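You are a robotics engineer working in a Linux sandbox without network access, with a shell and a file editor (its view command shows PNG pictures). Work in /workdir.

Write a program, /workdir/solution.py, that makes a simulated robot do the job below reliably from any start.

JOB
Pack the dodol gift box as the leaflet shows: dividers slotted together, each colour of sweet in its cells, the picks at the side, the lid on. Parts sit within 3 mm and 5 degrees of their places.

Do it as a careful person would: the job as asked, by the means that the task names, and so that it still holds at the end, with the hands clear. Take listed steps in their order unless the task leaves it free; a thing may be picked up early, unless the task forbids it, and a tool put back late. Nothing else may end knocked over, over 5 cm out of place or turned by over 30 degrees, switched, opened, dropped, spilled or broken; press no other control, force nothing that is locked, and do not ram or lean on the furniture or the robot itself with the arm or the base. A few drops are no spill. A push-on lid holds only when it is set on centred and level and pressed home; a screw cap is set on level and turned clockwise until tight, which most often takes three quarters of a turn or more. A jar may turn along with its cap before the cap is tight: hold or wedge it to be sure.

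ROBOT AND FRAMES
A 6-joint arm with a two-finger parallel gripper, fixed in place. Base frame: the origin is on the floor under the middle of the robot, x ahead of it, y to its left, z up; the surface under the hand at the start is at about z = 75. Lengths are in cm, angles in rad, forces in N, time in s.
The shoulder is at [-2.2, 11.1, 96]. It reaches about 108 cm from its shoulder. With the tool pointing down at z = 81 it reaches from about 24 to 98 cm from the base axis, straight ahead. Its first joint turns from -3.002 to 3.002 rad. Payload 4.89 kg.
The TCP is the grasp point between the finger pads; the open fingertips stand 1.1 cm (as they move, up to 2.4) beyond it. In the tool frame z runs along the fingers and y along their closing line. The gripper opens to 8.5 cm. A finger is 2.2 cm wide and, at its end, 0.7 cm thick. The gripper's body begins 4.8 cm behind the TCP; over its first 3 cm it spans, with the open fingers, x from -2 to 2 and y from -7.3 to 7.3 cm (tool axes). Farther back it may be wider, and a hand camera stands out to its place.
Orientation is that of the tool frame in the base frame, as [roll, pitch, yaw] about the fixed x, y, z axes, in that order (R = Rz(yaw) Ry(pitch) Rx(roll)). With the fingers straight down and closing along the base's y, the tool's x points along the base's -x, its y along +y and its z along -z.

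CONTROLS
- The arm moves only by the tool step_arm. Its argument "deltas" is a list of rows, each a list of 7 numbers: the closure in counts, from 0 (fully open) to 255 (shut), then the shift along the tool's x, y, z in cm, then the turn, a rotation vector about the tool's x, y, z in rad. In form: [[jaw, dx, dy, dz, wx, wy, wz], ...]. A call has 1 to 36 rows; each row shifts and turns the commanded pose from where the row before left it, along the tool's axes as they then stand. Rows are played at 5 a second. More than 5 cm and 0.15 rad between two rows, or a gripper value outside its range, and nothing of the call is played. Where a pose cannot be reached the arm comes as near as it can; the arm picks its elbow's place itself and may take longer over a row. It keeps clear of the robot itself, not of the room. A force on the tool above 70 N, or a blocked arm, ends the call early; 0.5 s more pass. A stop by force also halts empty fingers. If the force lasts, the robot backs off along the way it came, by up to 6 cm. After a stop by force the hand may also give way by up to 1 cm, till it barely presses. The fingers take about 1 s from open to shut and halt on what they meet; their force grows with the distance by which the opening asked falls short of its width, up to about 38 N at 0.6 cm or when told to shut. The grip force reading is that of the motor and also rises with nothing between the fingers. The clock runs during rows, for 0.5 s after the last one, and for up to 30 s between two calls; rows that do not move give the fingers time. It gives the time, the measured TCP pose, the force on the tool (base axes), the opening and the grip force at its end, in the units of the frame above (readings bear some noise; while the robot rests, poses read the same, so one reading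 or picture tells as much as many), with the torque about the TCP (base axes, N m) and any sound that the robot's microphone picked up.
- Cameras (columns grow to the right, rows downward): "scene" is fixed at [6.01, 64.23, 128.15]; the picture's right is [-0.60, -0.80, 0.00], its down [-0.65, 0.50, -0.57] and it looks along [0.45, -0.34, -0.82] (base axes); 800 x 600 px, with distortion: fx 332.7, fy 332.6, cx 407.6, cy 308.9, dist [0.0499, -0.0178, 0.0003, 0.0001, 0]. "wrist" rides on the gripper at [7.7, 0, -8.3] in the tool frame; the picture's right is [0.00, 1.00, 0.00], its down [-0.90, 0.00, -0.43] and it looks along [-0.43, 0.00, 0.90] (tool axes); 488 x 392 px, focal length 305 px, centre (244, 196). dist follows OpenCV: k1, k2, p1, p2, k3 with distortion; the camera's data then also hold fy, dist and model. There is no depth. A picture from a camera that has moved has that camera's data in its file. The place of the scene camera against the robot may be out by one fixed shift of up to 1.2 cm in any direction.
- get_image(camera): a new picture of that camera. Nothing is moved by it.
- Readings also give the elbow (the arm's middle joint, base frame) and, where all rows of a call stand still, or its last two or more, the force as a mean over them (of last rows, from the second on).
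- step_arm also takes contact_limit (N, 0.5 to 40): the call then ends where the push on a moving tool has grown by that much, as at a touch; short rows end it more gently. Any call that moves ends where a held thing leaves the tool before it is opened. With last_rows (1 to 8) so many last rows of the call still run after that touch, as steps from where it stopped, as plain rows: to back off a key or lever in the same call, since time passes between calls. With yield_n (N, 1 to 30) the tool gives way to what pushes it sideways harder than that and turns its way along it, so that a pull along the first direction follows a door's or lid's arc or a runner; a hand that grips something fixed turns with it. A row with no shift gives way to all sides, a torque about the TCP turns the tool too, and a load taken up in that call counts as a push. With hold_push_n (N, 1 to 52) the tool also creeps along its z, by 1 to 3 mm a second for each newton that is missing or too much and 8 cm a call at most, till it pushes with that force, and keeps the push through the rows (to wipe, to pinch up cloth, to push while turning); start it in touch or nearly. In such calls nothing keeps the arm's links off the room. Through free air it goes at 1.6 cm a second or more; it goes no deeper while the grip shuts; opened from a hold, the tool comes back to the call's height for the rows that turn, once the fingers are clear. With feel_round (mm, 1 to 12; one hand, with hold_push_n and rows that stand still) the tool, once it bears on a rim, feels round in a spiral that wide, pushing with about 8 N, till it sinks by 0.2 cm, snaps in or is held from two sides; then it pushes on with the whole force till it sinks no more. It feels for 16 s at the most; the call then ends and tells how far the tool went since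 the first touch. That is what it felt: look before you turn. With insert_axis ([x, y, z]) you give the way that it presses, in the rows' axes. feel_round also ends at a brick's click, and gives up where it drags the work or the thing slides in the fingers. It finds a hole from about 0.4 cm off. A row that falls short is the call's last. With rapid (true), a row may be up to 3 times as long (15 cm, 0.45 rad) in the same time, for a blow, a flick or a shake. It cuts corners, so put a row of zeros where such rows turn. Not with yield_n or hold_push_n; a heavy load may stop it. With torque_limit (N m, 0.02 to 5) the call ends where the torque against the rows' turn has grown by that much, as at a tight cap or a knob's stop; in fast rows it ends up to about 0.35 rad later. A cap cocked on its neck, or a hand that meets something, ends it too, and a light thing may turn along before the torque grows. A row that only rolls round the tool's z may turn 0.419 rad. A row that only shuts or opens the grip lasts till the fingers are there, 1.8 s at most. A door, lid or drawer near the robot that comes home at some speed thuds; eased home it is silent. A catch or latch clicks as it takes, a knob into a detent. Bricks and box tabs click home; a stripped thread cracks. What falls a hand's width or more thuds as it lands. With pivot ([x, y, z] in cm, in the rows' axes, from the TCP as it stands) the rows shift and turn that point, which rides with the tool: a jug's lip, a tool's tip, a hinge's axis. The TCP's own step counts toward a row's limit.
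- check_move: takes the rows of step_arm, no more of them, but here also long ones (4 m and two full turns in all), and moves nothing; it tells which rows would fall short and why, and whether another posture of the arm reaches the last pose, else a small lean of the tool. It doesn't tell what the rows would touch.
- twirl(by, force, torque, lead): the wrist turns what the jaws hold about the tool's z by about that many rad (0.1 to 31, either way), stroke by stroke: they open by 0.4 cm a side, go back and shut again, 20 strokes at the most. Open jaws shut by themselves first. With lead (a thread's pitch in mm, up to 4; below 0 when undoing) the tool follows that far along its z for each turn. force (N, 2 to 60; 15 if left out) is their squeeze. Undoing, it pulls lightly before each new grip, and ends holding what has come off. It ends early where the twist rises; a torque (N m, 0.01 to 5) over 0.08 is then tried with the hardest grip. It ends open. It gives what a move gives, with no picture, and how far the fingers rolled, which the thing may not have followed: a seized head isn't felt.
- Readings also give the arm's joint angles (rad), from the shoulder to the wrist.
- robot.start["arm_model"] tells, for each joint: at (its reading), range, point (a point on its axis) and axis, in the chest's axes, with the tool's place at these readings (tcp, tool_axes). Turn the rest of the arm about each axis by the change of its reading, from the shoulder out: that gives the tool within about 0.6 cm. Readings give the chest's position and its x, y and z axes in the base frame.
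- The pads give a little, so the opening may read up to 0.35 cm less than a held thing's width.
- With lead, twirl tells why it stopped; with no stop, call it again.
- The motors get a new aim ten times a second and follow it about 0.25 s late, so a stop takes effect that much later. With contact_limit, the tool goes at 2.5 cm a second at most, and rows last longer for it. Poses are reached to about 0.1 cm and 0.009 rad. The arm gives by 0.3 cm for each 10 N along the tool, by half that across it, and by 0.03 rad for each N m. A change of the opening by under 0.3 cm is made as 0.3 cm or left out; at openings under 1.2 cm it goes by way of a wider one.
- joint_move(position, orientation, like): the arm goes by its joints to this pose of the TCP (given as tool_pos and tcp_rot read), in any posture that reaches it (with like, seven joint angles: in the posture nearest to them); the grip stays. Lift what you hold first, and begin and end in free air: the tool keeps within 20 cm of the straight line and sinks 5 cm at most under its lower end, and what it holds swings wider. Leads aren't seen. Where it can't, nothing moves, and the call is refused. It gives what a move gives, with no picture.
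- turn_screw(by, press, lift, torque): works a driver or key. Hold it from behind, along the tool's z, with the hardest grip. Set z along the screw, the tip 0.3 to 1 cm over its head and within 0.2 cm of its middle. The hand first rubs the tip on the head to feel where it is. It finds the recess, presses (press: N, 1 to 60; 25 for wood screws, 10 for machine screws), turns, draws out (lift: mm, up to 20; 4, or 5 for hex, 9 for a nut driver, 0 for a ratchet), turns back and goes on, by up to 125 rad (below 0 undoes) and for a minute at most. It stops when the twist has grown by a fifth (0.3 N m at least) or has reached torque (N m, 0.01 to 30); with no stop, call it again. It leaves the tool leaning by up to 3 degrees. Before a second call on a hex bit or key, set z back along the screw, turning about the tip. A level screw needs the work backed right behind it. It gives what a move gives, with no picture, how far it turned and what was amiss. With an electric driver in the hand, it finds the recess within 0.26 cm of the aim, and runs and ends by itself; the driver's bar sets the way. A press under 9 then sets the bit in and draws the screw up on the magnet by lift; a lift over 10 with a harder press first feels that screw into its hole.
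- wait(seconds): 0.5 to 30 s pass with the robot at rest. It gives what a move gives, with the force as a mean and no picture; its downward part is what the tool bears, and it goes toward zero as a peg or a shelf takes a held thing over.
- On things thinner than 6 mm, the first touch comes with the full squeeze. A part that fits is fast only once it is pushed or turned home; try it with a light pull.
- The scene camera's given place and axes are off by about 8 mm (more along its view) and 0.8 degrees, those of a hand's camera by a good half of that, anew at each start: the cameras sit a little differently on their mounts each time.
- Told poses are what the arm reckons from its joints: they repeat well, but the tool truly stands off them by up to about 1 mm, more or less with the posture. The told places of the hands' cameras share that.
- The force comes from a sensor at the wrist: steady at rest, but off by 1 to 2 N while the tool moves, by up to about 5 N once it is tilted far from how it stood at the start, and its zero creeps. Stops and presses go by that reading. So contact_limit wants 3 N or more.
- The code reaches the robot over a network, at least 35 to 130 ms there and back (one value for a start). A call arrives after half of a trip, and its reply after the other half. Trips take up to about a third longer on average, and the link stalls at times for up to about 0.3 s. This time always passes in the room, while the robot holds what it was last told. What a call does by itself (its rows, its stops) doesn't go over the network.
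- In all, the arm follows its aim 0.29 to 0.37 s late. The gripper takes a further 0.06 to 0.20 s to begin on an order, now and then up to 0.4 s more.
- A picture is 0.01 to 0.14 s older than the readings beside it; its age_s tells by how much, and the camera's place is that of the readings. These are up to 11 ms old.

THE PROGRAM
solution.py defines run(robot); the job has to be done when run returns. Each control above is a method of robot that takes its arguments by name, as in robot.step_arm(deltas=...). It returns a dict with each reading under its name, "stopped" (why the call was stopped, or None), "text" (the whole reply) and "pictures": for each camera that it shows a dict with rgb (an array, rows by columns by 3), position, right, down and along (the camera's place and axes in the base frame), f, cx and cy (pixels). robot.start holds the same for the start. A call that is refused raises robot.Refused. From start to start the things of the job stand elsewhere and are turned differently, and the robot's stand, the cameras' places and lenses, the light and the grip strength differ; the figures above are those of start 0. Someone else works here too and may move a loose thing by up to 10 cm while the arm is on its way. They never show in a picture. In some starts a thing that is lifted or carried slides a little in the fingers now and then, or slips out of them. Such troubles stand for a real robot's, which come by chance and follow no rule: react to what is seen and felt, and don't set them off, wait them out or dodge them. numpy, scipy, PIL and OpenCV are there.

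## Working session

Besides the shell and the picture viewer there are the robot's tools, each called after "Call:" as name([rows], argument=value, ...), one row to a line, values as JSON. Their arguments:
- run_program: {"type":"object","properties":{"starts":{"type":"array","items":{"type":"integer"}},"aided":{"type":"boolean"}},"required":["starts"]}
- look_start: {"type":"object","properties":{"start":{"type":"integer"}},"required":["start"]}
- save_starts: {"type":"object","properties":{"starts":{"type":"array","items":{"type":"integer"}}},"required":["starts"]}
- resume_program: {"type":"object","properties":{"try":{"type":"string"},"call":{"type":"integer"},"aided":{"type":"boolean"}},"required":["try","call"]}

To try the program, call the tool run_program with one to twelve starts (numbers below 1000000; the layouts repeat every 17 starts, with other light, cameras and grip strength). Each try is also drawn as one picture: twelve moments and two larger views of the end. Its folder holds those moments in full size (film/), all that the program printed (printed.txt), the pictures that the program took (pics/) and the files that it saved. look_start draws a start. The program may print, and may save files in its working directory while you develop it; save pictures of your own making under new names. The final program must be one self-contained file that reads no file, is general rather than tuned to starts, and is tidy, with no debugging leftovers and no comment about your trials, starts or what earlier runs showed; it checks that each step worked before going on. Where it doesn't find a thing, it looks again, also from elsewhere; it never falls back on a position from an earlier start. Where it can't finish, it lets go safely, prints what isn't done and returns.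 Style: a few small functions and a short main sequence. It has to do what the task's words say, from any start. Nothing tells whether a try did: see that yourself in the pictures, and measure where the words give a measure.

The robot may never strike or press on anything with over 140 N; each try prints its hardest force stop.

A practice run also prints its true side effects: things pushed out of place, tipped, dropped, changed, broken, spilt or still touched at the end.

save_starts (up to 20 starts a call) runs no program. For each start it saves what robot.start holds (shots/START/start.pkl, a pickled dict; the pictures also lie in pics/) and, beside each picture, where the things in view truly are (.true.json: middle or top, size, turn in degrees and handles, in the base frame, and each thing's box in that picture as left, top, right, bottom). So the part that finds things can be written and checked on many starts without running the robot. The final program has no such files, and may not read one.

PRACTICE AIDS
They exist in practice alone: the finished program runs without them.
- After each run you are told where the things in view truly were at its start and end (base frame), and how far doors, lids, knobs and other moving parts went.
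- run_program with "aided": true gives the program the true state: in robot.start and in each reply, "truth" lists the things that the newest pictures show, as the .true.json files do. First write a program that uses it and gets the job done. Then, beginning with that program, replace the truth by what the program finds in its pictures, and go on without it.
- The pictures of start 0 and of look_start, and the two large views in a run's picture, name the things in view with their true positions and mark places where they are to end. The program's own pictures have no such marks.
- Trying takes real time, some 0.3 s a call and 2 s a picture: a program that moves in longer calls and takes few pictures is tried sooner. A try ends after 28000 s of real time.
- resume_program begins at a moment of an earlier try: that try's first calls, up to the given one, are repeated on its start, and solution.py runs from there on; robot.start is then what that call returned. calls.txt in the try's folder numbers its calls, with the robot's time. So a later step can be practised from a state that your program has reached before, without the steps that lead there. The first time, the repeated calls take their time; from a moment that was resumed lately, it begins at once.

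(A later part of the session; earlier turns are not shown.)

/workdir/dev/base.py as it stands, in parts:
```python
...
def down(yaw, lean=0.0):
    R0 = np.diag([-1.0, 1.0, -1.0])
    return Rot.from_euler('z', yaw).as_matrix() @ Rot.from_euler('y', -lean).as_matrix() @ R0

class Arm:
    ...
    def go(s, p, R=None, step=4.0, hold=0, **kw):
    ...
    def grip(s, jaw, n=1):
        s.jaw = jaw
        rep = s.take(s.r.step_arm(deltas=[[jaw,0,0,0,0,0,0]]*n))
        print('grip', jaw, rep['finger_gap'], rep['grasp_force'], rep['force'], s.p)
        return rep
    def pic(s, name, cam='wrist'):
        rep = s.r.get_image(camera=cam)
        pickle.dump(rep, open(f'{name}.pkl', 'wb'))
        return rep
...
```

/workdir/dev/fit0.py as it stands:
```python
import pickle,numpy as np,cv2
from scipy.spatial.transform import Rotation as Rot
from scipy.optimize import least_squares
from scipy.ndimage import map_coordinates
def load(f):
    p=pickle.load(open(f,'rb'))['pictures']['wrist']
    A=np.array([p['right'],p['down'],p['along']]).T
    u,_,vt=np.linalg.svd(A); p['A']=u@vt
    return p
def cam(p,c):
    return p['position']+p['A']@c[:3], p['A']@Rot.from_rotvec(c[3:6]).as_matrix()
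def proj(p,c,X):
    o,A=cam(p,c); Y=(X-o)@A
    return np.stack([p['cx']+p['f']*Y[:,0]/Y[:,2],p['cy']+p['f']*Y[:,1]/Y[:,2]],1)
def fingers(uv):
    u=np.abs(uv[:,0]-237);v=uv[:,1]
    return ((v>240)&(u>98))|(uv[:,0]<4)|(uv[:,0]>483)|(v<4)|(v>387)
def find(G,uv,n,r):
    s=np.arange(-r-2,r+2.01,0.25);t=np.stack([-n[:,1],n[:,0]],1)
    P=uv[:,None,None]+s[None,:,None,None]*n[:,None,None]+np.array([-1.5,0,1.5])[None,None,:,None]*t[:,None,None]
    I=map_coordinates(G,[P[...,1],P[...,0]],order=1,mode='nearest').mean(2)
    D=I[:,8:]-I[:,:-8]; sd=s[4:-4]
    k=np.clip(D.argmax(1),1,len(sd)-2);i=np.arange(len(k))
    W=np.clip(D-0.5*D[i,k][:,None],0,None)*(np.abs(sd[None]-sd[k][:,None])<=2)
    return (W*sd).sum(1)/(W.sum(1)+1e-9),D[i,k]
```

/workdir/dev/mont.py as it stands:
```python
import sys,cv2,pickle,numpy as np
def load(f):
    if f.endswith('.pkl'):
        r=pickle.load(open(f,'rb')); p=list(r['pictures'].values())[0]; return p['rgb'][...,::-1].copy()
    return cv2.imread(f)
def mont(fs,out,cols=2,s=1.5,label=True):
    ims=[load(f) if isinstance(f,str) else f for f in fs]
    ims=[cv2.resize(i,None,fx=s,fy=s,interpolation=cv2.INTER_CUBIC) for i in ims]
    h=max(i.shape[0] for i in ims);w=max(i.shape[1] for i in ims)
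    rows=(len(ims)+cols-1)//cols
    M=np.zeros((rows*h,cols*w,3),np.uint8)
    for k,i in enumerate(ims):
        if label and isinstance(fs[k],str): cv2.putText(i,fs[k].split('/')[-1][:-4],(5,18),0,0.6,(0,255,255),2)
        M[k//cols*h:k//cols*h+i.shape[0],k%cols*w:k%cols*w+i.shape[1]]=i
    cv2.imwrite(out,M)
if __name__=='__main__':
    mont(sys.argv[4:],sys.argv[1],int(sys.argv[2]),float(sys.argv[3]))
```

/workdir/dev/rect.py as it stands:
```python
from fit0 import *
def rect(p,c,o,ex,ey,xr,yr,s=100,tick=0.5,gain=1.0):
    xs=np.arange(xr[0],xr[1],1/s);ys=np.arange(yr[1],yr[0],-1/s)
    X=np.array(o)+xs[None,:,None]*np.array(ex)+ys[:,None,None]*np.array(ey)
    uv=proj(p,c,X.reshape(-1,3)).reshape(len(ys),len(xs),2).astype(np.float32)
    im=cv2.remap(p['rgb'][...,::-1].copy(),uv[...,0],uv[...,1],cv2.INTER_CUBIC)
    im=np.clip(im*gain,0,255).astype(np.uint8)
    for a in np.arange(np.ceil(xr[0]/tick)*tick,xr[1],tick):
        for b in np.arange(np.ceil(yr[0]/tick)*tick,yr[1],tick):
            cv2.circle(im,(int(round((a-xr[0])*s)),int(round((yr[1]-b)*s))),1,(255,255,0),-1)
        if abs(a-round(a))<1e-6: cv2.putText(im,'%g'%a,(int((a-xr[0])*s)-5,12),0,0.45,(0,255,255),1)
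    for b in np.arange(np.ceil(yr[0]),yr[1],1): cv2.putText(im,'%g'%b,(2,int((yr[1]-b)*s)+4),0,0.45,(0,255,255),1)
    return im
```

```bash
cd /workdir; cat > dev/db.py <<'E'
import pickle,numpy as np
from scipy.spatial.transform import Rotation as Rot
from scipy.optimize import least_squares
log,m=pickle.load(open('runs/005_start0/log.pkl','rb'))
at=np.array(m['at']);pt=np.array(m['point']);ax=np.array(m['axis'])
def fk(q):
    p=np.array(m['tcp']);R=np.array(m['tool_axes']).T
    for i in range(6,-1,-1):
        if i==2: continue
        Q=Rot.from_rotvec(ax[i]/np.linalg.norm(ax[i])*(q[i]-at[i])).as_matrix();p=pt[i]+Q@(p-pt[i]);R=Q@R
    return p+[0,0,96],R
def ik(p,R,q0):
    f=lambda q:np.r_[fk(q)[0]-p,30*Rot.from_matrix(fk(q)[1]@R.T).as_rotvec(),q[2]]
    return least_squares(f,q0).x
np.set_printoptions(linewidth=200,suppress=True)
for k,(cp,cR,p,R,q,h) in enumerate(log):
    qc=ik(cp,cR,np.array(q));qm=ik(p,R,np.array(q))
    idx=[0,1,3,4,5,6]
    if k<20 or 24<k<38 or 48<k<60 or k>100:
        print(k,h,np.round(qc[idx]*1000).astype(int),np.round((qm-qc)[idx]*1000,1),np.round(p-cp,2),np.round(Rot.from_matrix(R@cR.T).as_rotvec()*1000,1))
E
python3 dev/db.py
```

```text
0 0 [ -45  304 1937 2241 1571  -45] [-1.7 -0.6  0.8  0.1 -1.6 -3.3] [-0.01 -0.05  0.  ] [1.6 0.  1.6]
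1 0 [ -44  304 1936 2241 1571  -46] [-2.1 -0.7  1.3  0.5 -1.6 -2.2] [-0.02 -0.08 -0.01] [1.6 0.  0.1]
2 0 [ -44  304 1936 2241 1571  -47] [-2.6 -1.   1.3  0.3 -1.6 -1.2] [-0.02 -0.1   0.  ] [ 1.6  0.  -1.4]
3 0 [ -43  304 1936 2241 1571  -48] [-1.3  0.6 -0.2  0.3 -1.6  1.6] [ 0.03 -0.04 -0.02] [ 1.6  0.  -2.9]
4 0 [ -43  305 1936 2241 1571  -49] [-1.8  0.3 -0.2  0.1 -1.6  2.6] [ 0.03 -0.06 -0.01] [ 1.6  0.  -4.4]
5 0 [ -42  305 1936 2241 1571  -50] [-1.2 -1.1  1.5  0.3 -1.6 -2.3] [-0.04 -0.03  0.  ] [1.6 0.  1.1]
6 0 [ -42  305 1936 2241 1571  -51] [-1.7 -1.2  1.6  0.4 -1.6 -3.3] [-0.04 -0.05  0.  ] [1.6 0.  1.6]
7 0 [ -41  305 1936 2240 1571  -52] [-2.2 -1.3  1.8  0.4 -1.6 -2.2] [-0.04 -0.08  0.  ] [1.6 0.  0.1]
8 0 [ -41  305 1935 2240 1571  -53] [-2.6 -1.4  1.9  0.5 -1.6 -1.2] [-0.04 -0.1   0.  ] [ 1.6  0.  -1.4]
9 0 [ -40  305 1935 2240 1571  -54] [-1.5  0.4 -0.3  0.  -1.6  1.4] [ 0.03 -0.04 -0.01] [ 1.6  0.  -2.9]
10 0 [ -40  305 1935 2240 1571  -55] [-2.   0.1 -0.2 -0.2 -1.6  2.4] [ 0.03 -0.07  0.  ] [ 1.6  0.  -4.4]
11 0 [ -39  305 1935 2240 1571  -56] [-2.5  0.  -0.1 -0.1 -1.6 -5.6] [ 0.03 -0.1   0.  ] [1.6 0.  3.1]
12 0 [ -39  305 1935 2240 1571  -57] [-2.9  0.1 -0.2 -0.2 -1.6 -4.5] [ 0.04 -0.12  0.  ] [1.6 0.  1.6]
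13 0 [ -39  305 1935 2240 1571  -58] [-2.3 -1.2  1.9  0.7 -1.6 -0.4] [-0.04 -0.08 -0.01] [ 1.6  0.  -1.9]
14 0 [ -38  306 1935 2240 1571  -59] [-2.8 -1.3  2.1  0.7 -1.6 -1.4] [-0.04 -0.11 -0.01] [ 1.6  0.  -1.4]
15 0 [ -38  306 1934 2240 1571  -60] [-1.9 -0.4  0.6  0.1 -1.6  1. ] [ 0.   -0.06  0.  ] [ 1.6  0.  -2.9]
16 0 [ -37  306 1934 2240 1571  -61] [-2.4 -0.3  0.4 -0.  -1.6 -6. ] [ 0.01 -0.09  0.  ] [1.6 0.  3.6]
17 0 [ -37  306 1934 2240 1571  -62] [-2.9 -0.4  0.6  0.  -1.6 -5. ] [ 0.01 -0.12  0.  ] [1.6 0.  2.1]
18 0 [ -36  306 1934 2240 1571  -63] [-3.3 -0.7  1.   0.2 -1.6 -3.9] [ 0.   -0.14  0.  ] [1.6 0.  0.6]
19 0 [ -36  306 1934 2240 1571  -64] [-3.8 -0.8  1.2  0.2 -1.6 -2.9] [ 0.   -0.16  0.  ] [ 1.6  0.  -0.9]
25 0 [ -34  306 1933 2240 1571  -68] [-2.7 -0.7  1.6  0.8 -1.6 -4.8] [-0.02 -0.1  -0.02] [1.6 0.1 2.1]
26 0 [ -34  306 1933 2240 1571  -67] [-2.2 -0.6  1.4  0.7 -1.6 -5.8] [-0.02 -0.08 -0.02] [1.6 0.1 3.6]
27 0 [ -35  306 1934 2240 1571  -66] [-1.8 -0.5  1.3  0.7 -1.6 -6.9] [-0.02 -0.05 -0.02] [1.6 0.1 5.1]
28 0 [ -35  306 1934 2240 1571  -65] [-4.1 -1.1  1.5  0.3 -1.6 -2.7] [-0.01 -0.18  0.  ] [ 1.6  0.  -1.4]
29 0 [ -36  306 1934 2240 1571  -64] [-3.8 -1.2  1.3  0.  -1.6 -3.9] [-0.01 -0.16  0.01] [1.6 0.  0.1]
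30 0 [ -36  306 1934 2240 1571  -63] [-3.3 -0.9  1.3  0.2 -1.6 -4.9] [-0.01 -0.14  0.  ] [1.6 0.  1.6]
31 0 [ -37  306 1934 2240 1571  -62] [-2.9 -0.8  1.2  0.2 -1.6 -6. ] [-0.01 -0.12  0.  ] [1.6 0.  3.1]
32 0 [ -37  306 1934 2240 1571  -61] [-2.4 -0.7  1.   0.2 -1.6 -7. ] [-0.01 -0.09  0.  ] [1.6 0.  4.6]
33 0 [ -38  306 1934 2240 1571  -60] [-1.9 -0.6  0.9  0.1 -1.6 -8. ] [-0.01 -0.06  0.  ] [1.6 0.  6.1]
34 0 [ -38  306 1935 2240 1571  -59] [-1.5 -0.5  0.7  0.1 -1.6  1.9] [-0.01 -0.04  0.  ] [ 1.6  0.  -3.4]
35 0 [ -39  305 1935 2240 1571  -58] [-2.9 -2.   2.5  0.4 -1.6 -2. ] [-0.06 -0.11  0.01] [ 1.6  0.  -0.9]
36 0 [ -39  305 1935 2240 1571  -57] [-2.3 -1.7  2.4  0.6 -1.6 -2.9] [-0.06 -0.08  0.  ] [1.6 0.  0.6]
37 0 [ -39  305 1935 2240 1571  -56] [-2.7  0.4  0.7  1.  -1.6 -4.8] [ 0.02 -0.11 -0.04] [1.6 0.  2.1]
49 0 [ -45  305 1936 2241 1571  -45] [-1.9 -0.9  2.3  1.3 -1.6 -1.3] [-0.05 -0.06 -0.03] [ 1.6 -0.  -0.6]
50 0 [ -45  305 1935 2240 1571  -44] [-0.3  0.1  0.2  0.2 -1.6 -1.9] [ 0.    0.02 -0.01] [1.6 0.  1.6]
51 0 [ -45  306 1934 2240 1571  -44] [-1.6  0.9 -0.3  0.5 -1.6 -1. ] [ 0.04 -0.05 -0.03] [ 1.6 -0.  -0.6]
52 0 [ -45  306 1933 2240 1571  -44] [-1.6  0.3  0.5  0.8 -1.6 -1.1] [ 0.01 -0.05 -0.03] [ 1.6 -0.  -0.6]
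53 0 [ -44  307 1932 2240 1571  -44] [-1.7 -0.3  1.4  1.  -1.6 -1.1] [-0.02 -0.05 -0.03] [ 1.6 -0.  -0.6]
54 0 [ -44  308 1932 2239 1571  -44] [-1.7 -0.9  2.2  1.3 -1.6 -1.1] [-0.05 -0.05 -0.03] [ 1.6 -0.  -0.6]
55 0 [ -44  308 1931 2239 1571  -44] [-0.7  1.3 -0.9  0.3 -1.6 -2.3] [ 0.05  0.   -0.03] [1.6 0.  1.6]
56 0 [ -44  309 1930 2239 1571  -44] [-0.7  0.5 -0.1  0.3 -1.6 -0.1] [ 0.02  0.   -0.02] [ 1.6 -0.  -0.6]
57 0 [ -44  309 1929 2239 1571  -44] [-0.7 -0.1  0.7  0.6 -1.6 -0.1] [-0.01  0.   -0.02] [ 1.6 -0.  -0.6]
58 0 [ -44  310 1928 2238 1571  -44] [-0.7 -0.7  1.6  0.8 -1.6 -0.2] [-0.04  0.   -0.02] [ 1.6 -0.  -0.6]
59 0 [ -44  311 1927 2238 1571  -44] [-0.8 -1.2  2.4  1.1 -1.6 -0.2] [-0.07  0.   -0.02] [ 1.6 -0.  -0.6]
101 0 [ -46  305 1938 2243 1571  -46] [-0.5 -0.1 -0.6 -0.8 -1.6 -0.3] [0.02 0.01 0.02] [ 1.6  0.  -0.2]
102 2 [ -46  305 1938 2243 1571  -46] [-0.5  0.1 -0.5 -0.5 -1.6 -0.3] [0.02 0.01 0.01] [ 1.6  0.  -0.2]
103 0 [ -42  305 1943 2248 1571  -56] [-2.  -0.4  1.8  1.3 -1.6  3.5] [-0.03 -0.07 -0.04] [ 1.6  0.  -5.6]
104 0 [ -51  299 1940 2239 1571  -64] [-1.6 -1.   0.5 -0.6 -1.6  1.5] [-0.01 -0.04  0.03] [ 1.6  0.  -3.1]
105 2 [ -51  299 1940 2239 1571  -64] [-1.8 -0.9  0.7 -0.3 -1.6  3.3] [-0.01 -0.05  0.02] [ 1.6  0.  -5.1]
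106 0 [ -38  305 1936 2241 1571  -35] [ 0.  -0.4  0.2 -0.2 -0.6 -2.8] [-0.01  0.02  0.01] [ 0.6 -0.   2.8]
107 0 [ -37  302 1928 2230 1571  -36] [-0.9 -0.3  1.3  1.  -1.6 -2.5] [-0.03 -0.01 -0.03] [ 1.6 -0.   1.7]
108 2 [ -37  302 1928 2230 1571  -36] [-1.  -0.3  1.4  1.  -1.6 -2.7] [-0.03 -0.02 -0.03] [ 1.6 -0.   1.7]
109 0 [ -44  308 1931 2238 1571  -54] [-0.5  0.2 -0.2 -0.1 -1.6  0.1] [ 0.01  0.01 -0.  ] [ 1.6  0.  -0.6]
110 0 [ -41  301 1936 2237 1571  -55] [-1.5 -1.2  3.6  4.3 -1.7  3.7] [-0.04 -0.04 -0.04] [ 1.6 -2.  -5.2]
111 2 [ -41  301 1936 2237 1571  -55] [-1.5 -0.4  2.1  1.6 -1.6  3.8] [-0.04 -0.04 -0.05] [ 1.6  0.  -5.2]
112 0 [ -41  293 1941 2234 1571  -56] [-1.  -1.2  1.4  0.1 -1.6  5.4] [-0.04 -0.01  0.01] [ 1.6  0.  -6.4]
113 0 [ -39  292 1942 2233 1571  -54] [-2.3  0.3  1.7  1.9 -1.6  3.8] [-0.01 -0.08 -0.06] [ 1.6  0.  -6. ]
114 2 [ -39  292 1942 2233 1571  -54] [-2.3  0.3  1.7  1.9 -1.6  3.8] [-0.01 -0.08 -0.06] [ 1.6  0.  -6. ]
115 0 [ -38  295 1939 2234 1571  -48] [-0.7 -0.7 -0.2 -1.  -1.6 -1. ] [0.   0.   0.04] [1.6 0.  0.3]
116 0 [ -49  299 1936 2235 1571  -62] [-0.3 -0.7  0.6 -0.1 -1.6  4.7] [-0.02  0.02  0.01] [ 1.6  0.  -5. ]
117 2 [ -49  299 1936 2235 1571  -62] [-0.3 -0.9  0.9 -0.  -1.6  4.7] [-0.03  0.02  0.01] [ 1.6  0.  -5. ]
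118 0 [ -44  301 1942 2243 1571  -58] [-1.3  0.6  0.3  0.8 -1.6  3.9] [ 0.02 -0.03 -0.03] [ 1.6  0.  -5.2]
119 0 [ -41  296 1945 2241 1571  -26] [-0.1 -2.5  2.2  1.7 -1.6  2.4] [-0.04  0.03  0.06] [ 1.6 -2.  -2.5]
120 2 [ -41  296 1945 2241 1571  -26] [-0.1 -1.5  0.8 -0.7 -1.6  2.4] [-0.04  0.03  0.04] [ 1.6 -0.  -2.5]
121 0 [ -52  303 1932 2235 1571  -52] [-0.9 -0.4 -0.9 -1.4 -1.6 -2.1] [ 0.02 -0.01  0.04] [1.6 0.  1.2]
122 0 [ -51  305 1926 2231 1571  -37] [-1.5  0.1  1.3  1.3 -1.6  4.2] [-0.01 -0.04 -0.04] [ 1.6 -0.  -5.7]
123 2 [ -51  305 1926 2231 1571  -37] [-1.5 -0.3  1.5  1.1 -1.6  4.2] [-0.02 -0.04 -0.03] [ 1.6 -0.  -5.7]
124 0 [ -46  296 1937 2232 1571  -48] [-1.2  0.2  1.1  2.2 -1.6  2.4] [ 0.01 -0.02 -0.03] [ 1.6 -1.  -3.6]
125 0 [ -49  295 1940 2235 1571  -40] [-1.2 -1.3  1.2 -0.2 -1.6  0.6] [-0.04 -0.02  0.02] [ 1.6 -0.  -1.8]
126 2 [ -49  295 1940 2235 1571  -40] [-1.2 -1.3  1.2 -0.2 -1.6  0.6] [-0.04 -0.02  0.02] [ 1.6 -0.  -1.8]
127 0 [ -71  245 2001 2246 1571  -84] [-1.8 -0.9  1.1  2.  -1.7  3.6] [ 0.02 -0.05  0.02] [ 1.6 -2.  -5.4]
128 0 [ -37  362 1894 2256 1571  -16] [ 0.9 -0.4 -1.1 -3.4  0.6  0.6] [-0.04  0.04  0.03] [-0.6  2.   0.3]
129 2 [ -37  362 1894 2256 1571  -16] [-1.5 -2.1  2.1  2.  -1.6 -0.8] [-0.02 -0.04  0.05] [ 1.5 -2.  -0.7]
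130 0 [ -29  306 1847 2153 1571    2] [-0.6 -3.1  3.5  2.4 -0.6 -2.4] [-0.08 -0.02  0.05] [ 0.5 -2.   1.8]
131 0 [ -34  282 1901 2183 1571   51] [-1.3 -1.5  2.   2.6 -1.5 -2.8] [-0.01 -0.03  0.02] [ 1.4 -2.1  1.5]
132 2 [ -34  282 1901 2183 1571   51] [-1.1 -1.   2.3  3.4 -1.5 -2.6] [-0.01 -0.02 -0.01] [ 1.4 -2.1  1.5]
133 0 [   1  349 1963 2312 1571  -76] [-0.5 -0.6 -0.8 -3.5 -0.3  3.4] [-0.03 -0.02  0.03] [ 0.3  2.  -3.9]
134 0 [  -8  351 1966 2318 1571   25] [-0.2  0.5 -1.4 -2.9 -1.6  4. ] [-0.    0.03  0.  ] [ 1.7  1.9 -4.2]
135 2 [  -8  351 1966 2318 1571   25] [ 0.7  0.7 -1.7 -3.  -0.6  2.9] [-0.    0.05  0.  ] [ 0.7  2.  -2.2]
136 0 [ -29  280 2015 2296 1571  -77] [ 0.3 -0.5  1.1  0.5 -1.6 -1.7] [-0.04  0.05 -0.01] [1.6 0.1 2. ]
137 0 [ -82  318 1848 2166 1571   23] [-0.8  0.2 -0.3 -3.1 -1.7 -3.9] [-0.05 -0.   -0.03] [1.9 2.8 3.1]
138 2 [ -82  318 1848 2166 1571   23] [-0.  -1.3  2.3  1.1 -0.6 -3.2] [-0.07  0.02 -0.02] [ 0.6 -0.1  3.1]
139 0 [ -53  289 1960 2249 1571 -168] [ 0.8 -0.7  0.1 -0.7 -0.4  1.5] [-0.02  0.05  0.03] [ 0.4  0.  -0.8]
140 0 [ -64  354 1909 2264 1571 -151] [-0.1 -0.1 -0.2 -2.2  0.9  1.5] [-0.04 -0.02 -0.01] [-0.8  1.9 -1.6]
141 2 [ -64  354 1909 2264 1571 -151] [ 0.3 -0.8  1.6  0.8  0.6  1.9] [-0.05  0.01 -0.01] [-0.6 -0.1 -1.6]
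142 0 [ -42  364 1880 2244 1571 -160] [-1.1 -1.5  1.4 -0.2 -0.6  3.1] [-0.05 -0.04  0.02] [ 0.6  0.1 -4.2]
143 0 [ -82  239 1952 2191 1571 -157] [-1.4 -1.5  2.9  3.1 -1.9 -5.1] [-0.04 -0.03 -0.01] [ 1.7 -1.9  3.6]
144 2 [ -82  239 1952 2191 1571 -157] [ 0.2  0.4 -0.8 -2.5 -0.1 -3.4] [-0.03  0.01 -0.01] [0.3 2.  3.6]
145 0 [   6  300 1862 2162 1571  -53] [ 0.8  0.  -1.4 -3.4  0.7 -1.2] [-0.03  0.03  0.03] [-0.7  2.   2. ]
146 0 [ -70  375 1903 2279 1571 -111] [-1.2  0.5  0.1 -1.6 -1.4 -4. ] [-0.03 -0.03 -0.05] [1.5 2.1 2.8]
147 2 [ -70  375 1903 2279 1571 -111] [-0.1 -0.7  1.4  0.6 -0.4 -2.9] [-0.04  0.01 -0.01] [0.4 0.  2.8]
148 0 [ -80  332 1917 2249 1571 -179] [0.7 0.2 0.2 0.5 0.4 1.5] [-0.01  0.03 -0.01] [-0.4 -0.  -0.9]
149 0 [ -36  343 1941 2284 1571  -42] [-0.9 -0.1  0.3  0.1 -1.6 -2.2] [ 0.   -0.01 -0.  ] [1.6 0.  1.3]
150 2 [ -36  343 1941 2284 1571  -42] [-0.5 -0.2  0.  -0.1 -0.6 -1.8] [ 0.   -0.01  0.01] [0.6 0.  1.3]
```

```bash
cd /workdir
cat > dev/m2.py <<'E'
import sys; sys.path.insert(0,'dev')
from rect import *
from mont import mont
c=np.load('dev/cal0.npy')[:6]
def toolpic(f):
    p=load(f); A=np.array([[0,1,0],[-0.903,0,-0.4296],[-0.4296,0,0.903]]).T
    p['A']=A;p['position']=np.array([7.7,0,-8.3]);return p
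ims=[rect(toolpic('runs/003_start0/jaw150.pkl'),c,[1.1,0,0],[0,1,0],[0,0,-1],(0,6),(-3.5,4.5),s=90,gain=3.5),
rect(toolpic('runs/003_start0/jaw150.pkl'),c,[0.7,0,0],[0,1,0],[0,0,-1],(0,6),(-3.5,4.5),s=90,gain=3.5),
cv2.resize(load('runs/005_start0/g1.pkl')['rgb'][130:370,130:340,::-1],None,fx=3,fy=3,interpolation=cv2.INTER_CUBIC)]
mont(ims,'v.png',3,1)
E
sed -i 's/im=np.clip(im\*gain/im=np.clip(im*float(gain)/' dev/rect.py; python3 dev/m2.py
```

```text
(no output)
```

View /workdir/v.png

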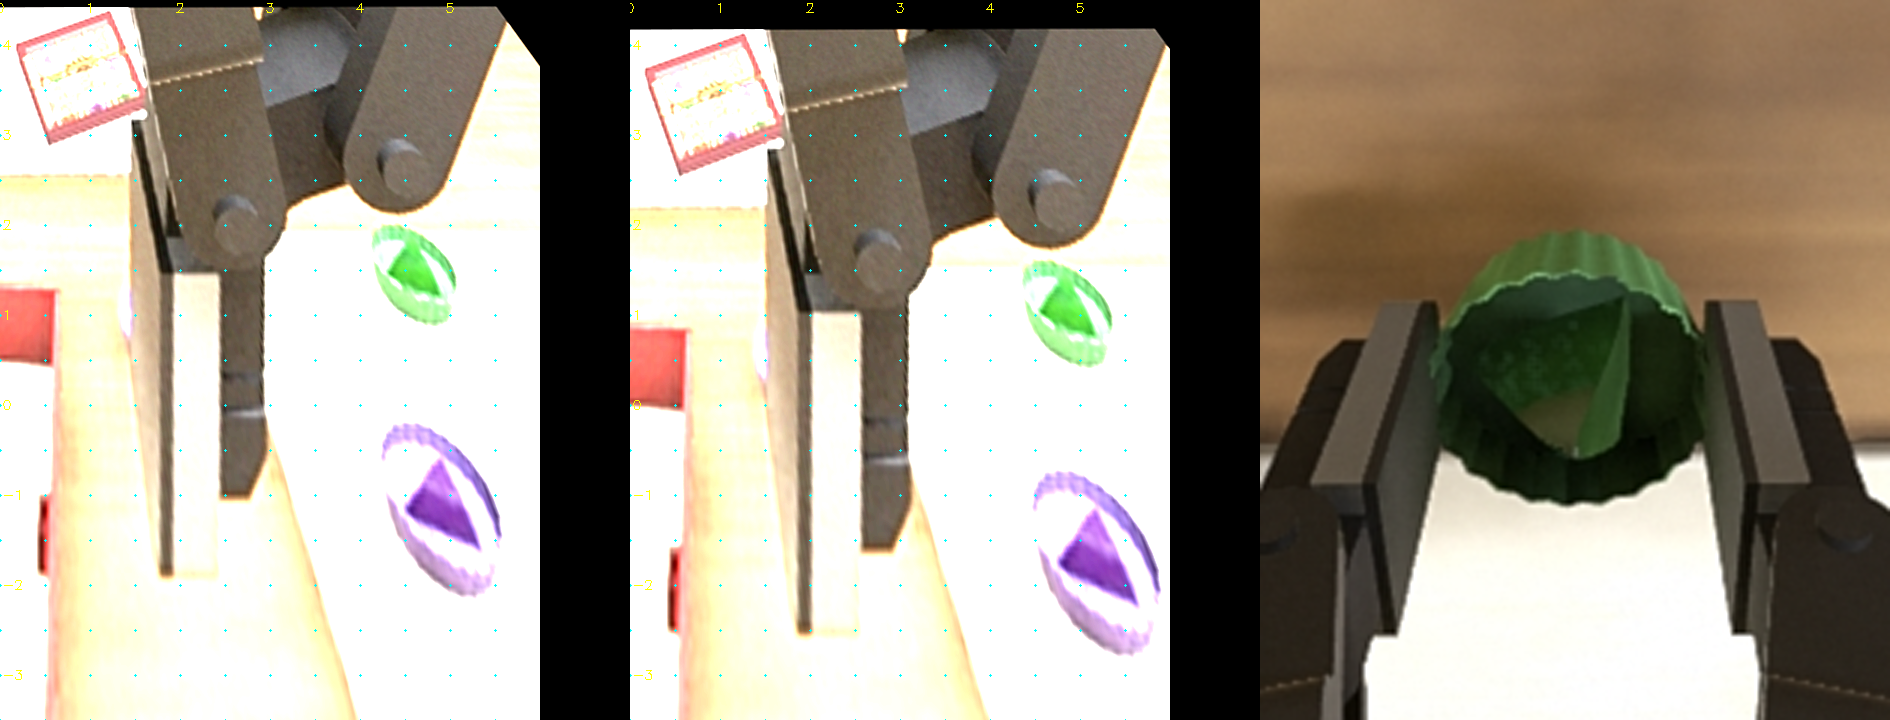

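```bash
cd /workdir; cat > dev/x4.py <<'E'
def run(robot):
    a = Arm(robot); a.quiet=True
    yaw=np.radians(-86.66); X=np.array([np.cos(yaw),np.sin(yaw),0]); Y=np.array([-np.sin(yaw),np.cos(yaw),0]); Z=np.array([0,0,1.])
    o=np.array([61.297,10.897,75]); R=down(yaw+np.pi/2)
    a.go(o+18*Z,R); a.grip(143); a.pic('h0')
    out=[]
    for k,(depth,ext) in enumerate(((0.4,0.9),(0.8,1.1),(1.2,1.6),(1.6,2.0),(2.0,2.4),(2.6,3.0))):
        # ext: how far the inner pad face would be from the first wall place
        pass
    shift=0
    for k,depth in enumerate((0.4,0.8,1.0,1.2,1.6,2.1,2.6)):
        z=4-depth+2.28
        a.go(o-3*X+9*Z); a.go(o-3*X+z*Z)
        a.go(o-(9.7-1.87-0.65+0.3+0.15*k)*X+z*Z, step=0.3)
        print(depth,(a.p-o)@X,(a.p-o)@Z,a.rep['finger_gap'],a.rep['force'])
        out.append((depth,a.p.copy(),a.rep['finger_gap']))
        a.go(o-3*X+z*Z); a.go(o+18*Z); a.pic(f'h{k+1}')
    pickle.dump(out,open('out.pkl','wb'))
E
cat dev/base.py dev/x4.py > solution.py
cat > dev/boxfit.py <<'E'
from fit0 import *
c=np.load('dev/cal0.npy')[:6]
def boxfit(p,x,c=c,fing=lambda uv:(uv[:,1]>222)&(abs(uv[:,0]-233)<130)):
    t=np.linspace(-0.93,0.93,40);o=np.ones_like(t);P0=[];N0=[]
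    for s in (1,-1):
        P0+=[np.stack([s*9.94*o,t*8.7,78.97*o],1),np.stack([t*9.95,s*8.69*o,78.97*o],1)];N0+=[np.outer(o,[s,0,0]),np.outer(o,[0,s,0])]
    P0=np.vstack(P0);N0=np.vstack(N0)
    def model(x):
        R=Rot.from_euler('z',x[2]).as_matrix();return P0@R.T+[x[0],x[1],0],N0@R.T
    for r in (14,8,4,2):
        P,N=model(x);o,A=cam(p,c);side=((o-P)*N).sum(1)
        uv=proj(p,c,P);T=np.cross(N,[0,0,1]);t=proj(p,c,P+0.1*T)-uv;t/=np.linalg.norm(t,axis=1)[:,None]
        n=np.stack([-t[:,1],t[:,0]],1);n*=np.sign(((proj(p,c,P+0.1*N)-uv)*n).sum(1))[:,None]
        d,st=find(p['rgb'].astype(float)@[-1,2,-1],uv,n,r);ok=(side<-0.3)&~fing(uv)&(st>25)&(uv[:,1]>3)
        m=uv+d[:,None]*n
        s=least_squares(lambda x:((proj(p,c,model(x)[0])-m)*n).sum(1)[ok],x,loss='cauchy',f_scale=r/6);x=s.x
    return x,ok.sum(),np.median(abs(s.fun))
E
```

```text
(no output)
```

Call:
run_program(starts=[0], aided=true)

```text
start 0: the program ran to its end; ended at 71 s after 45 calls; force stops 0; side effects: none; picture: runs/006_start0/film.png
truly, at the start (base frame, cm): red gift box middle [61.3, 11.0, 77.0], turned -87.0 degrees; slotted card divider middle [46.5, 43.7, 76.8], turned -90.0 degrees; slotted card divider middle [50.5, 43.7, 76.8], turned -90.0 degrees; slotted card divider middle [54.5, 43.7, 76.8], turned -90.0 degrees; slotted card divider middle [58.5, 43.7, 76.8], turned -90.0 degrees; brown soursop sweet middle [73.6, 52.1, 77.3], turned -19.0 degrees; brown soursop sweet middle [64.0, 52.2, 77.3], turned 51.0 degrees; brown soursop sweet middle [51.7, -9.7, 77.3], turned -90.0 degrees; green pandan sweet middle [72.0, 39.4, 77.3], turned 148.0 degrees; green pandan sweet middle [66.1, 45.5, 77.3], turned -10.0 degrees; green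 pandan sweet middle [39.5, -18.3, 76.5], turned 147.0 degrees; purple yam sweet middle [70.2, 26.3, 76.5], turned -41.0 degrees; purple yam sweet middle [64.0, 35.2, 77.3], turned 145.0 degrees; purple yam sweet middle [46.5, -28.3, 77.3], turned 148.0 degrees; bamboo pick packet middle [37.3, -1.8, 75.8], turned -132.0 degrees; window lid middle [66.7, -15.0, 77.9], turned -90.0 degrees
truly, at the end (base frame, cm): red gift box middle [61.2, 12.9, 77.0], turned -87.0 degrees; slotted card divider middle [46.5, 43.7, 76.8], turned -90.0 degrees; slotted card divider middle [50.5, 43.7, 76.8], turned -90.0 degrees; slotted card divider middle [54.5, 43.7, 76.8], turned -90.0 degrees; slotted card divider middle [58.5, 43.7, 76.8], turned -90.0 degrees; brown soursop sweet middle [73.6, 52.1, 77.3], turned -19.0 degrees; brown soursop sweet middle [64.0, 52.2, 77.3], turned 51.0 degrees; brown soursop sweet middle [51.7, -9.7, 77.3], turned -90.0 degrees; green pandan sweet middle [72.0, 39.4, 77.3], turned 148.0 degrees; green pandan sweet middle [66.1, 45.5, 77.3], turned -10.0 degrees; green pandan sweet middle [39.5, -18.3, 76.5], turned 147.0 degrees; purple yam sweet middle [70.2, 26.3, 76.5], turned -41.0 degrees; purple yam sweet middle [64.0, 35.2, 77.3], turned 145.0 degrees; purple yam sweet middle [46.5, -28.3, 77.3], turned 148.0 degrees; bamboo pick packet middle [37.3, -1.8, 75.8], turned -132.0 degrees; window lid middle [66.7, -15.0, 77.9], turned -90.0 degrees
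grip 143 3.78 0.1 [-0.3, 0.6, -0.5] [61.25 10.83 93.  ]
0.4 -7.44874730319225 5.900000000000006 3.78 [-0.2, 0.2, 0.0]
0.8 -7.618458538821671 5.510000000000005 3.78 [0.0, -1.0, -0.1]
1.0 -7.768786356599436 5.290000000000006 3.78 [0.5, -1.2, -0.3]
1.2 -7.941410641576125 5.099999999999994 3.78 [-0.1, -1.1, 0.1]
1.6 -8.079425006015521 4.709999999999994 3.78 [0.2, -0.7, 0.0]
2.1 -8.226257164576564 4.25 3.78 [0.5, -0.6, 0.0]
2.6 -8.35836678424158 3.700000000000003 3.78 [0.1, -0.6, -0.5]
```

```bash
cd /workdir; cat > dev/t.py <<'E'
import sys; sys.path.insert(0,'dev')
from boxfit import *
out=pickle.load(open('runs/006_start0/out.pkl','rb'))
x=np.array([61.297,10.897,np.radians(-86.66)])
for k in range(8):
    x,n,e=boxfit(load(f'runs/006_start0/h{k}.pkl'),x)
    X=np.array([np.cos(x[2]),np.sin(x[2])])
    print(k,np.round(x[:2],3),round(np.degrees(x[2]),2),n,round(e,2), '' if k==0 else (out[k-1][0], round(9.7+(out[k-1][1][:2]-x[:2])@X-out[k-1][2]/2,3)))
E
python3 dev/t.py
```

```text
0 [61.31  10.901] -86.63 107 0.06 
1 [61.246 11.142] -86.73 107 0.06 (0.4, np.float64(0.609))
2 [61.218 11.868] -86.77 113 0.07 (0.8, np.float64(1.166))
3 [61.203 12.112] -86.72 113 0.07 (1.0, np.float64(1.259))
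4 [61.224 12.291] -86.61 113 0.08 (1.2, np.float64(1.264))
5 [61.215 12.426] -86.59 111 0.09 (1.6, np.float64(1.262))
6 [61.21  12.561] -86.65 110 0.09 (2.1, np.float64(1.25))
7 [61.182 12.719] -86.64 110 0.05 (2.6, np.float64(1.277))
```

```bash
cd /workdir
cat > dev/x5.py <<'E'
Z=np.array([0,0,1.])
def settle(a,p,R,tol=(0.05,0.03),arm=8.1):
    rng=np.random.default_rng(1)
    q=a.quiet;a.quiet=True
    a.go(p+a.bias,R)
    for k in range(25):
        e=R.T@(a.p-p); w=Rot.from_matrix(a.R@R.T).as_rotvec()
        if abs(e[0])<tol[0] and abs(e[1])+arm*abs(w[2])<tol[1]: break
        a.bias=a.bias-0.3*(a.p-p)
        d=rng.normal(size=2);d*=0.04/np.linalg.norm(d)
        a.go(p+a.bias+[*d,0],Rot.from_euler('z',-0.6*w[2]).as_matrix()@R)
    print('settle',k,np.round(e,3),np.round(w*1000,1),np.round(a.bias,2)); a.quiet=q
def run(robot):
    a = Arm(robot); a.quiet=True; a.bias=np.zeros(3)
    T=robot.start['truth']
    by=np.radians(-86.65); X=np.array([np.cos(by),np.sin(by),0]); Y=np.array([-np.sin(by),np.cos(by),0])
    o=np.array([61.30,10.90,75]); g=o-1.25*X
    def best(yaws): return min([(y+np.pi)%(2*np.pi)-np.pi for y in yaws],key=lambda y:abs(y-0.3))
    for k,(x,t,ang) in enumerate(((46.5,g+2.85*Y,by),(50.5,g-2.85*Y,by),(54.5,g+2.85*X,by+np.pi/2),(58.5,g-2.85*X,by+np.pi/2))):
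        R=down(np.pi/2); a.jaw=195
        a.go([x,43.62,86],R); a.pic(f'dpre{k}')
        settle(a,np.array([x,43.62,75.8+0.85+2.42]),R,(0.04,0.08)); a.grip(255); print(a.p)
        a.go([x,43.62,86],R); a.pic(f'dheld{k}')
        R=down(best([ang,ang+np.pi])); h=0.85+2.42
        a.go(t+11*Z,R); a.pic(f'dhi{k}')
        settle(a,t+(4.3+h)*Z,R); a.pic(f'dmid{k}')
        a.quiet=False
        a.go(a.cp-1.6*Z,step=0.2,contact_limit=3)
        settle(a,t+(2.7+h)*Z,R); a.pic(f'dlo{k}')
        a.go(a.cp-2.5*Z,step=0.15,contact_limit=4); print('bottom at',a.p[2]-75-h,a.rep['wrist_torque'])
        a.pic(f'din{k}'); a.grip(215); a.quiet=True
        a.go(a.cp+8*Z); a.pic(f'dout{k}')
    cells={'brown':[(-1,1),(0,0),(1,-1)],'green':[(0,1),(1,0),(-1,-1)],'purple':[(1,1),(-1,0),(0,-1)]}
    for name,cs in cells.items():
        for k,(s,(i,j)) in enumerate(zip([t for t in T if name in t['name']],cs)):
            ang=by+(np.pi/2 if i>=0 else 0 if j==0 else np.pi/4*j)
            py=best([ang,ang+np.pi]); sy=np.radians(s['yaw'])
            gy=best([py-by+sy+m*2*np.pi/3 for m in range(3)])
            p=np.array([s['centre'][0],s['centre'][1]-0.08,75.8 if s['centre'][2]>77 else 75]); tip=(1.1,0.8,0.6)[k]
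            a.jaw=115; a.go(p+9*Z,down(gy)); a.pic(f'spre_{name}{k}')
            a.go(p+(tip+2.28)*Z); a.grip(152); a.go(p+10*Z); a.pic(f'sheld_{name}{k}')
            t=g+5.715*(i*X+j*Y)
            a.go(t+11*Z,down(py))
            settle(a,t+(4.3+2.28)*Z,down(py),(0.06,0.05),0); a.pic(f'slo_{name}{k}')
            a.quiet=False; a.go(a.cp-(4.3-1.9)*Z,step=0.3,contact_limit=3); a.grip(139); a.quiet=True
            a.go(a.cp+8*Z); r=a.pic(f'sout_{name}{k}')
            b=[t for t in r['truth'] if 'gift' in t['name']][0]
            m=min([t for t in r['truth'] if name in t['name']],key=lambda q:np.linalg.norm(np.array(q['centre'])[:2]-t[:2]))
            print(name,i,j,'tip',tip,np.round(t,2),m['centre'],(m['yaw']-np.degrees(by)+60)%120-60,m['tilt'],'box',b['centre'],b['yaw'])
    pk=[t for t in T if 'packet' in t['name']][0]; py=np.radians(pk['yaw'])
    p=np.array([*pk['centre'][:2],75])-[0,0.08,0]; a.jaw=170
    a.go(p+10*Z,down(best([py,py+np.pi]))); a.pic('ppre'); a.go(p+(1.0+2.42)*Z); a.grip(220); a.go(p+11*Z); a.pic('pheld')
    R=down(best([by+np.pi/2,by-np.pi/2])); t=o+8.575*X
    a.go(t+11*Z,R); settle(a,t+(4.1+2.42)*Z,R,(0.06,0.08)); a.pic('plo'); a.grip(195); a.go(t+11*Z); r=a.pic('pout'); print(t,[t for t in r['truth'] if 'packet' in t['name']])
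    p=np.array([66.7,-15.08,75.8]); a.jaw=170; R=down(np.pi/2)
    a.go(p+14*Z,R); a.pic('lpre'); a.go(p+(2.6+2.42)*Z); a.grip(255); a.go(p+12*Z); a.pic('lheld')
    R=down(best([by,by+np.pi])); a.go(o+12*Z,R); a.pic('lhi'); settle(a,o+(4.3+2.6+2.42)*Z,R,(0.05,0.06)); a.pic('llo')
    a.quiet=False
    a.go(a.cp-3*Z,step=0.15,contact_limit=4); print('lid bottom',a.p[2]-75-2.6-2.42)
    a.go(a.cp-1*Z,step=0.1,contact_limit=15); print('lid bottom',a.p[2]-75-2.6-2.42, a.rep['text']); a.pic('lin'); a.grip(170); a.go(o+18*Z); r=a.pic('lout')
    print([t for t in r['truth'] if 'lid' in t['name']])
E
cat dev/base.py dev/x5.py > solution.py
```

```text
(no output)
```

Call:
run_program(starts=[0], aided=true)

```text
start 0: the program ran to its end; ended at 364 s after 325 calls; force stops 1, the hardest at 70 N; side effects: none; picture: runs/007_start0/film.png
truly, at the start (base frame, cm): red gift box middle [61.3, 11.0, 77.0], turned -87.0 degrees; slotted card divider middle [46.5, 43.7, 76.8], turned -90.0 degrees; slotted card divider middle [50.5, 43.7, 76.8], turned -90.0 degrees; slotted card divider middle [54.5, 43.7, 76.8], turned -90.0 degrees; slotted card divider middle [58.5, 43.7, 76.8], turned -90.0 degrees; brown soursop sweet middle [73.6, 52.1, 77.3], turned -19.0 degrees; brown soursop sweet middle [64.0, 52.2, 77.3], turned 51.0 degrees; brown soursop sweet middle [51.7, -9.7, 77.3], turned -90.0 degrees; green pandan sweet middle [72.0, 39.4, 77.3], turned 148.0 degrees; green pandan sweet middle [66.1, 45.5, 77.3], turned -10.0 degrees; green pandan sweet middle [39.5, -18.3, 76.5], turned 147.0 degrees; purple yam sweet middle [70.2, 26.3, 76.5], turned -41.0 degrees; purple yam sweet middle [64.0, 35.2, 77.3], turned 145.0 degrees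; purple yam sweet middle [46.5, -28.3, 77.3], turned 148.0 degrees; bamboo pick packet middle [37.3, -1.8, 75.8], turned -132.0 degrees; window lid middle [66.7, -15.0, 77.9], turned -90.0 degrees
truly, at the end (base frame, cm): red gift box middle [61.2, 10.8, 77.0], turned -87.0 degrees; slotted card divider middle [64.0, 12.3, 76.4], turned -87.0 degrees; slotted card divider middle [58.3, 12.0, 76.4], turned -87.0 degrees; slotted card divider middle [61.3, 9.3, 76.4], turned -177.0 degrees; slotted card divider middle [61.0, 14.9, 76.4], turned -177.0 degrees; brown soursop sweet middle [66.5, 17.8, 76.9], turned -87.0 degrees; brown soursop sweet middle [61.2, 12.0, 76.9], turned 36.0 degrees; brown soursop sweet middle [55.9, 6.2, 76.9], turned -87.0 degrees; green pandan sweet middle [66.9, 12.4, 76.9], turned 150.0 degrees; green pandan sweet middle [61.3, 6.5, 76.9], turned 37.0 degrees; green pandan sweet middle [55.5, 17.5, 76.9], turned 150.0 degrees; purple yam sweet middle [67.6, 6.7, 76.9], turned -86.0 degrees; purple yam sweet middle [60.9, 17.8, 76.9], turned -86.0 degrees; purple yam sweet middle [55.8, 11.8, 76.9], turned 151.0 degrees; bamboo pick packet middle [40.0, 4.9, 75.8], turned -131.0 degrees; window lid middle [61.3, 10.9, 79.5], turned -87.0 degrees
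60.89 17.85 75.  ] [60.9, 17.9, 76.9] -0.3499999999999943 0 box [61.2, 10.9, 77.0] -87.0
grip 152 3.78 16.8 [0.5, -0.1, 0.2] [ 46.23 -28.5   78.66]
settle 0 [ 0.034 -0.032  0.07 ] [-1.7  1.9 -0.9] [ 0.17  0.07 -0.01]
go [55.69 11.89 79.17] -> [55.47 11.78 79.1 ] rot err [-0.0017  0.0019 -0.0009] F [0.6, 0.4, -0.6] gap 3.78 16.5 None t 327.4
grip 139 3.87 0.0 [0.6, -0.2, -0.1] [55.47 11.78 79.09]
purple 0 -1 tip 0.6 [55.52 11.81 75.  ] [55.7, 11.8, 76.9] -2.3500000000000227 0 box [61.2, 10.8, 77.0] -87.0
grip 220 1.15 0.0 [0.0, 0.0, -1.2] [37.04 -1.91 78.94]
settle 2 [ 0.003 -0.03   0.03 ] [7.2 7.4 1.1] [0.23 0.   0.06]
grip 195 1.95 0.0 [0.6, -0.1, -0.6] [61.8   2.31 81.49]
[61.80108203  2.33965294 75.        ] [{'name': 'bamboo pick packet', 'centre': [40.0, 4.9, 75.8], 'size': [13.0, 1.6, 1.6], 'yaw': -131.0, 'tilt': 0, 'foot_top_z': [75.0, 76.6]}]
grip 255 0.61 36.3 [0.7, 0.3, -0.4] [ 66.46 -15.03  80.66]
settle 0 [-0.043  0.048 -0.13 ] [-0.4  7.6  1.3] [0.23 0.   0.06]
go [61.53 10.9  81.38] -> [61.27 10.93 82.27] rot err [0.0029 0.0018 0.0003] F [1.0, -0.2, -0.3] gap 0.61 36.4 stopped in row 18: the force on the tool changed by as much as was asked; the commanded pose now lies on the row's line, as far along as the tool got t 359.1
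lid bottom 2.2499999999999964
go [61.53 10.9  81.27] -> [61.28 10.93 82.26] rot err [0.0029 0.0018 0.0003] F [-0.3, -0.1, 3.3] gap 0.61 35.8 stopped in row 8: the force on the tool changed by as much as was asked; the commanded pose now lies on the row's line, as far along as the tool got t 361.3
lid bottom 2.2400000000000055 time: 361.3
tool_pos: [61.28, 10.93, 82.26]
tcp_rot: [3.14, 0.003, -1.512]
force: [-0.3, -0.1, 3.3]
wrist_torque: [0.13, 0.16, -0.01]
finger_gap: 0.61
grasp_force: 35.8
joint angles: [-0.047, 0.426, 0.0, 1.95, 2.374, 1.567, -1.677]
elbow: [23.59, -0.1, 134.68]
joints allow a turn about the tool's z of: [4.712, -1.222]
chest position: [-0.0, 0.0, 96.01]
chest axes: [[1.0, 0.0, 0.0], [0.0, 1.0, 0.0], [0.0, 0.0, 1.0]]
stops so far: 1, the hardest at 70 N
stopped in row 8: the force on the tool changed by as much as was asked; the commanded pose now lies on the row's line, as far along as the tool got
grip 170 2.82 0.1 [0.5, -0.2, -0.4] [61.28 10.92 82.16]
go [61.3 10.9 93. ] -> [61.01 10.84 92.95] rot err [0.003  0.0008 0.0003] F [0.6, 0.2, -1.0] gap 2.82 0.1 None t 364.1
[{'name': 'window lid', 'centre': [61.3, 10.9, 79.5], 'size': [20.7, 18.2, 4.3], 'yaw': -87.0, 'tilt': 0, 'foot_top_z': [77.4, 81.7]}]
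```

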